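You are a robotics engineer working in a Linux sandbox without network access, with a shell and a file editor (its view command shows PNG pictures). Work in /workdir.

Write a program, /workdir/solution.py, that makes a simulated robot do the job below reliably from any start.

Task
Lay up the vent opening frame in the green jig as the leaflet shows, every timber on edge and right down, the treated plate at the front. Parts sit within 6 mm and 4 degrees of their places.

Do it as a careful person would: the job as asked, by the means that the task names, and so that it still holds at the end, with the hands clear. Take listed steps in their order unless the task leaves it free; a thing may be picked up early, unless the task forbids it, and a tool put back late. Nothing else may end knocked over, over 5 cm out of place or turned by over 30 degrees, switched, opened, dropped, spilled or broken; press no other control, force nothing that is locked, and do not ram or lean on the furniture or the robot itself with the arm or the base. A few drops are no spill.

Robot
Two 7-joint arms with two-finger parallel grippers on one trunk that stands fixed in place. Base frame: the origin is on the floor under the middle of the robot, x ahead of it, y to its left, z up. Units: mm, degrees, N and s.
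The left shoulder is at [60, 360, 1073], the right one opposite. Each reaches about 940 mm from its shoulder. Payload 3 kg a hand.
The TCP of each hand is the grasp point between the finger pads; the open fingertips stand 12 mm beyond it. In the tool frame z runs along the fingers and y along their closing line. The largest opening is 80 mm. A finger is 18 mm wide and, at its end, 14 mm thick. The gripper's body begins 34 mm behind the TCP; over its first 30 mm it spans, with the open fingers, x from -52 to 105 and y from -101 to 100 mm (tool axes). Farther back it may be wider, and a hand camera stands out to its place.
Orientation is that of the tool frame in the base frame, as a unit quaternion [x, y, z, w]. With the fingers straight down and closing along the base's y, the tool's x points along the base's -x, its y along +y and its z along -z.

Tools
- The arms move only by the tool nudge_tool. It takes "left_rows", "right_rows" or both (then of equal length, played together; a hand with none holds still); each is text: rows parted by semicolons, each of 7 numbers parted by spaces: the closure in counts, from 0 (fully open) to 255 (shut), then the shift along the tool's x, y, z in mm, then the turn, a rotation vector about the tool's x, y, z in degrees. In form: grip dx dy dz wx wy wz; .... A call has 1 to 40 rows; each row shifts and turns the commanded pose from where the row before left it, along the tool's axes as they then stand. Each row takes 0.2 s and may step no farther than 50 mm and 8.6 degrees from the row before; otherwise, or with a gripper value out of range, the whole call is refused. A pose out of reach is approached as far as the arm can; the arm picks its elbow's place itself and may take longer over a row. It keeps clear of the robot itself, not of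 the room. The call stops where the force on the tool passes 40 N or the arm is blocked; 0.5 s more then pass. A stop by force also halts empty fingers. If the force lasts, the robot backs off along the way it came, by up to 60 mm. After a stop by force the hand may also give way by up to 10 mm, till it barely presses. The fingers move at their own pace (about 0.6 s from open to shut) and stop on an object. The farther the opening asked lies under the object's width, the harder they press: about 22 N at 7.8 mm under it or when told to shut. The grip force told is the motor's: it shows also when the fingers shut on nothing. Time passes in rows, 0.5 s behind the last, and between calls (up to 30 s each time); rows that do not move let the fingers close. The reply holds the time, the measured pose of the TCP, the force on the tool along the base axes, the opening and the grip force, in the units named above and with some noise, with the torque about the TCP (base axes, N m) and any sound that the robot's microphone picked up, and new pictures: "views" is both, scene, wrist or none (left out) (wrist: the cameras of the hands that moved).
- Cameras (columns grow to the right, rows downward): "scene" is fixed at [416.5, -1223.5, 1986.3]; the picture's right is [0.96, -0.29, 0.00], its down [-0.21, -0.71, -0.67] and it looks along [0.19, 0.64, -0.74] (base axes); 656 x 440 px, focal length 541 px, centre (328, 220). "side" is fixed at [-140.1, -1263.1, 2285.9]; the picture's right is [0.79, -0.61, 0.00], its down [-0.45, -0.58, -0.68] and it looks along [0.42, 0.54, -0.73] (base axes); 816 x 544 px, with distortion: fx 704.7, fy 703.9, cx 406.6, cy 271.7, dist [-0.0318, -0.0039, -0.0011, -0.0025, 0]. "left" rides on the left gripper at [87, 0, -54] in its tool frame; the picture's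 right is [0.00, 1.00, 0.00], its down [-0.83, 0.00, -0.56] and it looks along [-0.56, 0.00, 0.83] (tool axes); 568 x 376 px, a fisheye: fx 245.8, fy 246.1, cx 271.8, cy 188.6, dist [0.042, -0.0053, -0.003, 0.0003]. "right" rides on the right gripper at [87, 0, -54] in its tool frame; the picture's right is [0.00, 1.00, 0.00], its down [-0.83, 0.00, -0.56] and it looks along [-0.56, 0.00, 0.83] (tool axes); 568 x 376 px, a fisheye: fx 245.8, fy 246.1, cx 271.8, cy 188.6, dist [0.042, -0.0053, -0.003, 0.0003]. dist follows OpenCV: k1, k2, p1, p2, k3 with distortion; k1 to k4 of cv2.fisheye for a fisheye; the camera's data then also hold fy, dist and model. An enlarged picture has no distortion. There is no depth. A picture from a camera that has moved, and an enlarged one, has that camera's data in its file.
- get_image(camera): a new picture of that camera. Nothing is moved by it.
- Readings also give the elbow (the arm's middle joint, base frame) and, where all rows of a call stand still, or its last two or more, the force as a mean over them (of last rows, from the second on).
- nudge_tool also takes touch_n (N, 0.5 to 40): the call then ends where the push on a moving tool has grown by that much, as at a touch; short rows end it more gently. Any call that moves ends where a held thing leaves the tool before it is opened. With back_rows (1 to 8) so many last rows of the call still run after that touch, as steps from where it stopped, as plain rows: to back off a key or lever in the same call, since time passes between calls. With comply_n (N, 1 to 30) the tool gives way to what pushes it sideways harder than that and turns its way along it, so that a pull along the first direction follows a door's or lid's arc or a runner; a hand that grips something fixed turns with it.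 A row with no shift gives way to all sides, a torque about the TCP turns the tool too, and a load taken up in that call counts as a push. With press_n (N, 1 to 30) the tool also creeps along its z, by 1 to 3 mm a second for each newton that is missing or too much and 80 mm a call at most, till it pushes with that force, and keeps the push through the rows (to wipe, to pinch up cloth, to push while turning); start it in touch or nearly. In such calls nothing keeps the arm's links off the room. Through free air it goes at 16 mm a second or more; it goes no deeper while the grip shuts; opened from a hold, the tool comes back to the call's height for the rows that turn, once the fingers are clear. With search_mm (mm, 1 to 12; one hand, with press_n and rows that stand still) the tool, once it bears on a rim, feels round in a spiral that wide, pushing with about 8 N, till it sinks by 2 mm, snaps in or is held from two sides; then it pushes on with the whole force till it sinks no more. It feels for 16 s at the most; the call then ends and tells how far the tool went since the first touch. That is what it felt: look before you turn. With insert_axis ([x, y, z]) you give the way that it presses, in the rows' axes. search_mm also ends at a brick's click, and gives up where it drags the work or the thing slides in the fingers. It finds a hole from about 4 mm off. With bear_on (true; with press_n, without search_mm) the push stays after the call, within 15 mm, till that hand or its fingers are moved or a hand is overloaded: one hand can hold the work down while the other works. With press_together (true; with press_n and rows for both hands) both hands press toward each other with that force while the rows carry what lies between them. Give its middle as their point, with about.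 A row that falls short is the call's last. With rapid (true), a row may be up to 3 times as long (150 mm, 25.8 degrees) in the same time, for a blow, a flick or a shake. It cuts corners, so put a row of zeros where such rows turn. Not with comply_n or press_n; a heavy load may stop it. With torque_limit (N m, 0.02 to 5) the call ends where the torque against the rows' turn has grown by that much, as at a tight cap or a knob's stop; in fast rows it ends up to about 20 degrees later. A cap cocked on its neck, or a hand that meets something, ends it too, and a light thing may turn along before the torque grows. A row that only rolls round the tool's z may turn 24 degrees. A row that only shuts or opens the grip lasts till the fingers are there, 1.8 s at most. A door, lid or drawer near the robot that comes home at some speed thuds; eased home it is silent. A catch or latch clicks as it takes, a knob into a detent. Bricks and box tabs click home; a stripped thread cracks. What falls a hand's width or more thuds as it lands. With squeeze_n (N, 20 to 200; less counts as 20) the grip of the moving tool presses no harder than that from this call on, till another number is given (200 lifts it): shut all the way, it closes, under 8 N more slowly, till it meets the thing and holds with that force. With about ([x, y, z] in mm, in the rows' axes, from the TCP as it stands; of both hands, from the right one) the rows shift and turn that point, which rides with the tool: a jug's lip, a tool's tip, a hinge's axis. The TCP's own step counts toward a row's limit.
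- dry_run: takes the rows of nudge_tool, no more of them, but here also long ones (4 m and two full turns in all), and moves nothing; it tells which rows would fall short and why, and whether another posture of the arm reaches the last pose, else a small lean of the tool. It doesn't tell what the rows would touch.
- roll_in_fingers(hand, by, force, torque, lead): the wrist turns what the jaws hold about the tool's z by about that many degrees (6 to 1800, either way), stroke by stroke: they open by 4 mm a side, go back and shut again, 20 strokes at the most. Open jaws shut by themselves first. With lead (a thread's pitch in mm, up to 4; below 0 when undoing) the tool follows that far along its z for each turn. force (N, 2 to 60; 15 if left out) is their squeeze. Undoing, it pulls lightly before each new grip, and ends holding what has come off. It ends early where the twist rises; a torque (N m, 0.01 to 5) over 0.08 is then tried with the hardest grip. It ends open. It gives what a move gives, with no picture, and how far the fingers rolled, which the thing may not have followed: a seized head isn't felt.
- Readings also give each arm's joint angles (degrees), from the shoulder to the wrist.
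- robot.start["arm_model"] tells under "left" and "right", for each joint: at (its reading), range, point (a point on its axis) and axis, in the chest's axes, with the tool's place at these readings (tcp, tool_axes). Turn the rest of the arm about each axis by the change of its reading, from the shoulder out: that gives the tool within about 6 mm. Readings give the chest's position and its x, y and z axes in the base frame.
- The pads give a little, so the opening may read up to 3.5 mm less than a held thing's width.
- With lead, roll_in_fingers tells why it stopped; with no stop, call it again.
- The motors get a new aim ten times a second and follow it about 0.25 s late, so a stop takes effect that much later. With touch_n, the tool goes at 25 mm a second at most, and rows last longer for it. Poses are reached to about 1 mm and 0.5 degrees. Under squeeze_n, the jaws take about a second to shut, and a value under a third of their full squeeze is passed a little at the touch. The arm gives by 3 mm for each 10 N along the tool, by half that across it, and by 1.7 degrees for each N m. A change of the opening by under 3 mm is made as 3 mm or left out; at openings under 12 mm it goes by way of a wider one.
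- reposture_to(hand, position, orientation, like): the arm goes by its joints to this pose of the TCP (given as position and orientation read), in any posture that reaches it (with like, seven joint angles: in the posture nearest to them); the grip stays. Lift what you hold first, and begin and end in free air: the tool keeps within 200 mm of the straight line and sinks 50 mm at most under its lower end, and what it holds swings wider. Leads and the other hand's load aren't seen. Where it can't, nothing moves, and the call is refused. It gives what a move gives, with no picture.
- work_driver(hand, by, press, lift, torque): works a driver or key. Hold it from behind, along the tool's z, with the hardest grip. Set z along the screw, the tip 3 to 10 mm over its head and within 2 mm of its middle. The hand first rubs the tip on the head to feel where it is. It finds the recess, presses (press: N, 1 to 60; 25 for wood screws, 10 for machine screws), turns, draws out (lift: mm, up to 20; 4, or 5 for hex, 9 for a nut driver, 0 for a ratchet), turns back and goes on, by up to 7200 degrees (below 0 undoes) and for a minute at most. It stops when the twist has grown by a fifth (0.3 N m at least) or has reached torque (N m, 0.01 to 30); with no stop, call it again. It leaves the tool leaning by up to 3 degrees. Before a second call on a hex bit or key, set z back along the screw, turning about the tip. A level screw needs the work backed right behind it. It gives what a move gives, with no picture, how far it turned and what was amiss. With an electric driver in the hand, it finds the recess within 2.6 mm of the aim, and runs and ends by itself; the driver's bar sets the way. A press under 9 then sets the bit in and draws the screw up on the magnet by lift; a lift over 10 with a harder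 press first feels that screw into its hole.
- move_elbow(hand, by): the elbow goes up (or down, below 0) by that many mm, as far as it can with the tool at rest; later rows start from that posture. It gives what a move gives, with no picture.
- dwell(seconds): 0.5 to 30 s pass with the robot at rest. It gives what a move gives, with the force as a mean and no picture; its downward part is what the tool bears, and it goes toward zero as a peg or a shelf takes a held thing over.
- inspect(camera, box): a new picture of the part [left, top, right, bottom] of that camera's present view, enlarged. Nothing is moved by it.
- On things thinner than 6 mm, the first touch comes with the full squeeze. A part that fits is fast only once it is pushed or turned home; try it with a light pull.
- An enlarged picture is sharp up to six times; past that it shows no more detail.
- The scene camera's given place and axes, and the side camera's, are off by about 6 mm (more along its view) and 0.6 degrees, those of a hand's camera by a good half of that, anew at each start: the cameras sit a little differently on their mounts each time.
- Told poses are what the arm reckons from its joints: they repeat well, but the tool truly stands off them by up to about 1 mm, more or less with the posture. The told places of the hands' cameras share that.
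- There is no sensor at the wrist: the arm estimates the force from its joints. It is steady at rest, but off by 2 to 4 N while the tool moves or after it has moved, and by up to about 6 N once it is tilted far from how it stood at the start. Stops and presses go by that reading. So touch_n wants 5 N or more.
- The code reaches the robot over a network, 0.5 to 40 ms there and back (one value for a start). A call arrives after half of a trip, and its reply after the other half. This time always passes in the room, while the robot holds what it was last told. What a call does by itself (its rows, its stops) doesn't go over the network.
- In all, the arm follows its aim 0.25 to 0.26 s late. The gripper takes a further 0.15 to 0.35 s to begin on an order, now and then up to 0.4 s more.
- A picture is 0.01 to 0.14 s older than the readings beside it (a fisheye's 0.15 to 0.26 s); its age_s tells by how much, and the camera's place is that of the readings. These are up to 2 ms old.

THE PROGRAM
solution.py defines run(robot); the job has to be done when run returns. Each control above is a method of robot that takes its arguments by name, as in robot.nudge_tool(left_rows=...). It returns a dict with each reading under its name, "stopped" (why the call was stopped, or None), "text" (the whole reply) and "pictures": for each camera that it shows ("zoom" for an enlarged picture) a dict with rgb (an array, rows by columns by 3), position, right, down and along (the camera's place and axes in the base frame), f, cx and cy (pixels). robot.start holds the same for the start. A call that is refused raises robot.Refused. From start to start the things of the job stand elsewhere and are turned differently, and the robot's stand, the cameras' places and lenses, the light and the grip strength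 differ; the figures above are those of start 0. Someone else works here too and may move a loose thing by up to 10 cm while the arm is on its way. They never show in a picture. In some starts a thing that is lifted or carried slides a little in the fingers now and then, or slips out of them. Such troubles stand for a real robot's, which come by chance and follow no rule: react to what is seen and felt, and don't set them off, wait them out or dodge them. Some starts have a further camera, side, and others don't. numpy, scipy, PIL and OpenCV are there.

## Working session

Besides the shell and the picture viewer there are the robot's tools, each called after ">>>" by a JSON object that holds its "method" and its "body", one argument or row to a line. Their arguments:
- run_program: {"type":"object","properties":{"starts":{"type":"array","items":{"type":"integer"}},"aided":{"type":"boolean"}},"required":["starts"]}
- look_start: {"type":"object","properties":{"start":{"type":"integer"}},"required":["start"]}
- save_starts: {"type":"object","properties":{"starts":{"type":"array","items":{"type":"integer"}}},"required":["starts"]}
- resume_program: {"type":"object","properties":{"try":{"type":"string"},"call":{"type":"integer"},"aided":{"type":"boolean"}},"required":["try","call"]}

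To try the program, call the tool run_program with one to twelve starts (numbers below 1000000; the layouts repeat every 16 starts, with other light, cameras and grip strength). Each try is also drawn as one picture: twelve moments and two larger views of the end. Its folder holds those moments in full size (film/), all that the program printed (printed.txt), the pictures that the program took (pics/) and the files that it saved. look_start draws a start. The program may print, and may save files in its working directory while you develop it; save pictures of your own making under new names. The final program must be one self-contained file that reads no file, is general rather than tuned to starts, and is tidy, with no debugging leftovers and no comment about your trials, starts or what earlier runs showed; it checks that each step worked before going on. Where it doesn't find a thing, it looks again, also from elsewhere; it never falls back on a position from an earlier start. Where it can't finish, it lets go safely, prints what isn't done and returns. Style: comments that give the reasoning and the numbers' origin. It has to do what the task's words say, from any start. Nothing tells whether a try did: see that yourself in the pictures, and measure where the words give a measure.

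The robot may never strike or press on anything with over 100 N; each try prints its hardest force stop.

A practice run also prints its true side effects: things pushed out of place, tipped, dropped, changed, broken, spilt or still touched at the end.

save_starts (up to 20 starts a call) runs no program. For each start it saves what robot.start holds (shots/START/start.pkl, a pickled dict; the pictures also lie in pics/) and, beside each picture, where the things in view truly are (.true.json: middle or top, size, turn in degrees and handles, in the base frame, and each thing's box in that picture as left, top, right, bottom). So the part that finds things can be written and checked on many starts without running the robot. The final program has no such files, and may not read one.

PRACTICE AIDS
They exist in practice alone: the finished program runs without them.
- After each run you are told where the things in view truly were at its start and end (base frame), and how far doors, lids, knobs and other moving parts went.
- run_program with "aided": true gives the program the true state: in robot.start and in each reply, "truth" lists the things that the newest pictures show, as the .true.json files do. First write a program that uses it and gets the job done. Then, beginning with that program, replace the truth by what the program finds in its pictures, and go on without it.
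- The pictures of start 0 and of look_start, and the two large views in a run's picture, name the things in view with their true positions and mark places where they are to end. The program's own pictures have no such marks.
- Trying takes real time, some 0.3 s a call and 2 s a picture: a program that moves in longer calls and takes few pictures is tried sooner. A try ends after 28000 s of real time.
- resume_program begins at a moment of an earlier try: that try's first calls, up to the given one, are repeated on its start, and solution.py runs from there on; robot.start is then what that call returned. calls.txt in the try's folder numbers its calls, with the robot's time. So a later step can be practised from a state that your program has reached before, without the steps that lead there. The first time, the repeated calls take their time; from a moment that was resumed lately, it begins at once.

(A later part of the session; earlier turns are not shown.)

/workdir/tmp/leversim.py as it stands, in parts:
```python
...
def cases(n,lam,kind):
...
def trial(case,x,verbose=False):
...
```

```bash
cd /workdir/tmp && cat > ls2.py <<'E'
from leversim import *
lam=float(sys.argv[1]); C={k:cases(30,lam,k) for k in('flat','backed','loose')}
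for x in ((3,3,24,85,0),(5,3,24,85,0),(4,3,28,85,0),(6,3,28,85,0),(5,0,28,85,0),(5,3,28,90,0),(4,3,28,95,0),(5,6,24,90,0)):
    R={k:[trial(c,x) for c in v] for k,v in C.items()}
    print(lam,x,{k:(round(float(np.mean([r[0] for r in v])),2),int(np.median([r[1] for r in v]))) for k,v in R.items()},flush=True)
for k in C:
  for c in C[k]:
    r=trial(c,(5,3,28,90,0))
    if not r[0]: print(k,{a:round(float(b),2) for a,b in c[1].items()},c[3].round(1),np.round(r[1:]))
E
export OMP_NUM_THREADS=1; (python ls2.py 6 > o1 & python ls2.py 14 > o2; wait); cat o1; head -8 o2
```

```text
6.0 (3, 3, 24, 85, 0) {'flat': (0.27, 19), 'backed': (0.97, 7), 'loose': (0.97, 5)}
6.0 (5, 3, 24, 85, 0) {'flat': (0.7, 27), 'backed': (1.0, 10), 'loose': (0.9, 5)}
6.0 (4, 3, 28, 85, 0) {'flat': (0.4, 22), 'backed': (1.0, 9), 'loose': (0.93, 5)}
6.0 (6, 3, 28, 85, 0) {'flat': (0.7, 31), 'backed': (1.0, 12), 'loose': (0.87, 5)}
6.0 (5, 0, 28, 85, 0) {'flat': (0.7, 26), 'backed': (1.0, 12), 'loose': (0.9, 5)}
6.0 (5, 3, 28, 90, 0) {'flat': (0.7, 27), 'backed': (0.63, 16), 'loose': (0.9, 5)}
6.0 (4, 3, 28, 95, 0) {'flat': (0.47, 25), 'backed': (0.5, 33), 'loose': (0.93, 5)}
6.0 (5, 6, 24, 90, 0) {'flat': (0.8, 29), 'backed': (0.73, 13), 'loose': (0.9, 5)}
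flat {'W': 7.4, 'mb': 0.4, 'mf': 0.82, 'kz': 2.61, 'ku': 3.39, 'lam': 6.0, 'rnd': 0.45, 'wall': 89.0, 'D': 300.0} [-0.6  0.5] [18. 28. -0. -0.]
flat {'W': 7.4, 'mb': 0.54, 'mf': 0.81, 'kz': 3.3, 'ku': 6.92, 'lam': 6.0, 'rnd': 1.93, 'wall': 89.0, 'D': 118.0} [1.4 1.2] [44. 28. -0. 90.]
flat {'W': 4.4, 'mb': 0.51, 'mf': 1.17, 'kz': 2.4, 'ku': 4.93, 'lam': 6.0, 'rnd': 1.05, 'wall': 38.0, 'D': 118.0} [-1.4  0.7] [22. 28. -0. -0.]
flat {'W': 6.2, 'mb': 0.53, 'mf': 1.0, 'kz': 2.52, 'ku': 6.98, 'lam': 6.0, 'rnd': 0.84, 'wall': 89.0, 'D': 118.0} [1.1 0.9] [43. 28. -0. 90.]
flat {'W': 6.2, 'mb': 0.39, 'mf': 1.01, 'kz': 2.79, 'ku': 2.9, 'lam': 6.0, 'rnd': 1.97, 'wall': 89.0, 'D': 300.0} [-1.5  0.8] [10. 28. -0. -0.]
flat {'W': 6.2, 'mb': 0.37, 'mf': 1.03, 'kz': 2.3, 'ku': 6.14, 'lam': 6.0, 'rnd': 1.13, 'wall': 89.0, 'D': 118.0} [-1.   1.4] [25. 28. -0. -0.]
flat {'W': 7.4, 'mb': 0.47, 'mf': 1.06, 'kz': 3.37, 'ku': 2.79, 'lam': 6.0, 'rnd': 1.72, 'wall': 89.0, 'D': 118.0} [-0.5  1.5] [13. 28. -0. -0.]
flat {'W': 3.2, 'mb': 0.53, 'mf': 0.83, 'kz': 3.06, 'ku': 6.05, 'lam': 6.0, 'rnd': 1.66, 'wall': 38.0, 'D': 118.0} [ 0.9 -0.8] [38. 28. -0. 90.]
flat {'W': 4.4, 'mb': 0.53, 'mf': 1.03, 'kz': 2.06, 'ku': 5.7, 'lam': 6.0, 'rnd': 1.27, 'wall': 89.0, 'D': 118.0} [0.1 0.9] [28. 28. -0. -0.]
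backed {'W': 4.4, 'mb': 0.35, 'mf': 0.87, 'kz': 3.33, 'ku': 6.05, 'lam': 6.0, 'rnd': 1.25, 'wall': 89.0, 'D': 69.98} [-0.8  0.2] [ 20. -12.  42. 115.]
backed {'W': 4.4, 'mb': 0.49, 'mf': 0.85, 'kz': 2.47, 'ku': 5.72, 'lam': 6.0, 'rnd': 1.83, 'wall': 89.0, 'D': 68.8} [-0.5 -0.8] [ 22. -12.  44. 113.]
backed {'W': 4.4, 'mb': 0.38, 'mf': 1.14, 'kz': 3.23, 'ku': 4.26, 'lam': 6.0, 'rnd': 1.09, 'wall': 89.0, 'D': 69.85} [1.  0.5] [ 22. -12.  42. 114.]
backed {'W': 4.4, 'mb': 0.38, 'mf': 1.03, 'kz': 2.8, 'ku': 5.52, 'lam': 6.0, 'rnd': 1.59, 'wall': 89.0, 'D': 70.66} [-1.2  0.4] [ 16. -12.  41. 116.]
backed {'W': 4.4, 'mb': 0.48, 'mf': 1.01, 'kz': 3.26, 'ku': 4.69, 'lam': 6.0, 'rnd': 1.11, 'wall': 89.0, 'D': 69.89} [-0.7 -1. ] [ 18. -12.  42. 115.]
backed {'W': 6.2, 'mb': 0.39, 'mf': 0.83, 'kz': 3.16, 'ku': 6.2, 'lam': 6.0, 'rnd': 0.98, 'wall': 89.0, 'D': 66.88} [-0.6 -0.7] [ 24. -12.  45. 112.]
backed {'W': 6.2, 'mb': 0.42, 'mf': 1.05, 'kz': 3.01, 'ku': 5.01, 'lam': 6.0, 'rnd': 0.96, 'wall': 89.0, 'D': 79.42} [0.4 0.3] [ 21. -10.  35. 117.]
backed {'W': 3.2, 'mb': 0.47, 'mf': 1.04, 'kz': 2.57, 'ku': 5.05, 'lam': 6.0, 'rnd': 1.98, 'wall': 89.0, 'D': 72.58} [-0.2  1. ] [ 18. -12.  40. 117.]
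backed {'W': 7.4, 'mb': 0.48, 'mf': 0.9, 'kz': 3.4, 'ku': 4.48, 'lam': 6.0, 'rnd': 1.62, 'wall': 89.0, 'D': 77.88} [ 0.  -0.9] [ 18. -10.  36. 113.]
backed {'W': 4.4, 'mb': 0.47, 'mf': 1.09, 'kz': 2.22, 'ku': 3.76, 'lam': 6.0, 'rnd': 1.54, 'wall': 89.0, 'D': 72.9} [0.2 1.2] [ 16. -12.  40. 117.]
backed {'W': 6.2, 'mb': 0.44, 'mf': 1.1, 'kz': 2.73, 'ku': 5.69, 'lam': 6.0, 'rnd': 0.84, 'wall': 89.0, 'D': 76.82} [ 1.2 -0.7] [ 31. -11.  36. 122.]
loose {'W': 3.2, 'mb': 0.47, 'mf': 0.81, 'kz': 2.17, 'ku': 3.23, 'lam': 6.0, 'rnd': 0.9, 'wall': 38.0, 'D': 300.0} [ 1.3 -0.8] [ 4. 28. 27. -0.]
loose {'W': 7.4, 'mb': 0.36, 'mf': 0.94, 'kz': 2.0, 'ku': 4.67, 'lam': 6.0, 'rnd': 1.33, 'wall': 89.0, 'D': 100.0} [-0.8  0.9] [ 5. 28. 30.  0.]
loose {'W': 4.4, 'mb': 0.41, 'mf': 1.08, 'kz': 2.82, 'ku': 4.48, 'lam': 6.0, 'rnd': 1.42, 'wall': 89.0, 'D': 300.0} [-1.  -0.6] [ 5. 28. 27.  0.]
14.0 (3, 3, 24, 85, 0) {'flat': (0.3, 19), 'backed': (0.97, 12), 'loose': (0.97, 5)}
14.0 (5, 3, 24, 85, 0) {'flat': (0.7, 27), 'backed': (1.0, 15), 'loose': (0.9, 6)}
14.0 (4, 3, 28, 85, 0) {'flat': (0.43, 22), 'backed': (1.0, 12), 'loose': (0.93, 5)}
14.0 (6, 3, 28, 85, 0) {'flat': (0.73, 30), 'backed': (1.0, 16), 'loose': (0.83, 5)}
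14.0 (5, 0, 28, 85, 0) {'flat': (0.67, 26), 'backed': (1.0, 16), 'loose': (0.9, 6)}
14.0 (5, 3, 28, 90, 0) {'flat': (0.8, 27), 'backed': (0.6, 22), 'loose': (0.9, 6)}
14.0 (4, 3, 28, 95, 0) {'flat': (0.7, 29), 'backed': (0.4, 38), 'loose': (0.93, 5)}
14.0 (5, 6, 24, 90, 0) {'flat': (0.83, 28), 'backed': (0.7, 19), 'loose': (0.9, 6)}
```

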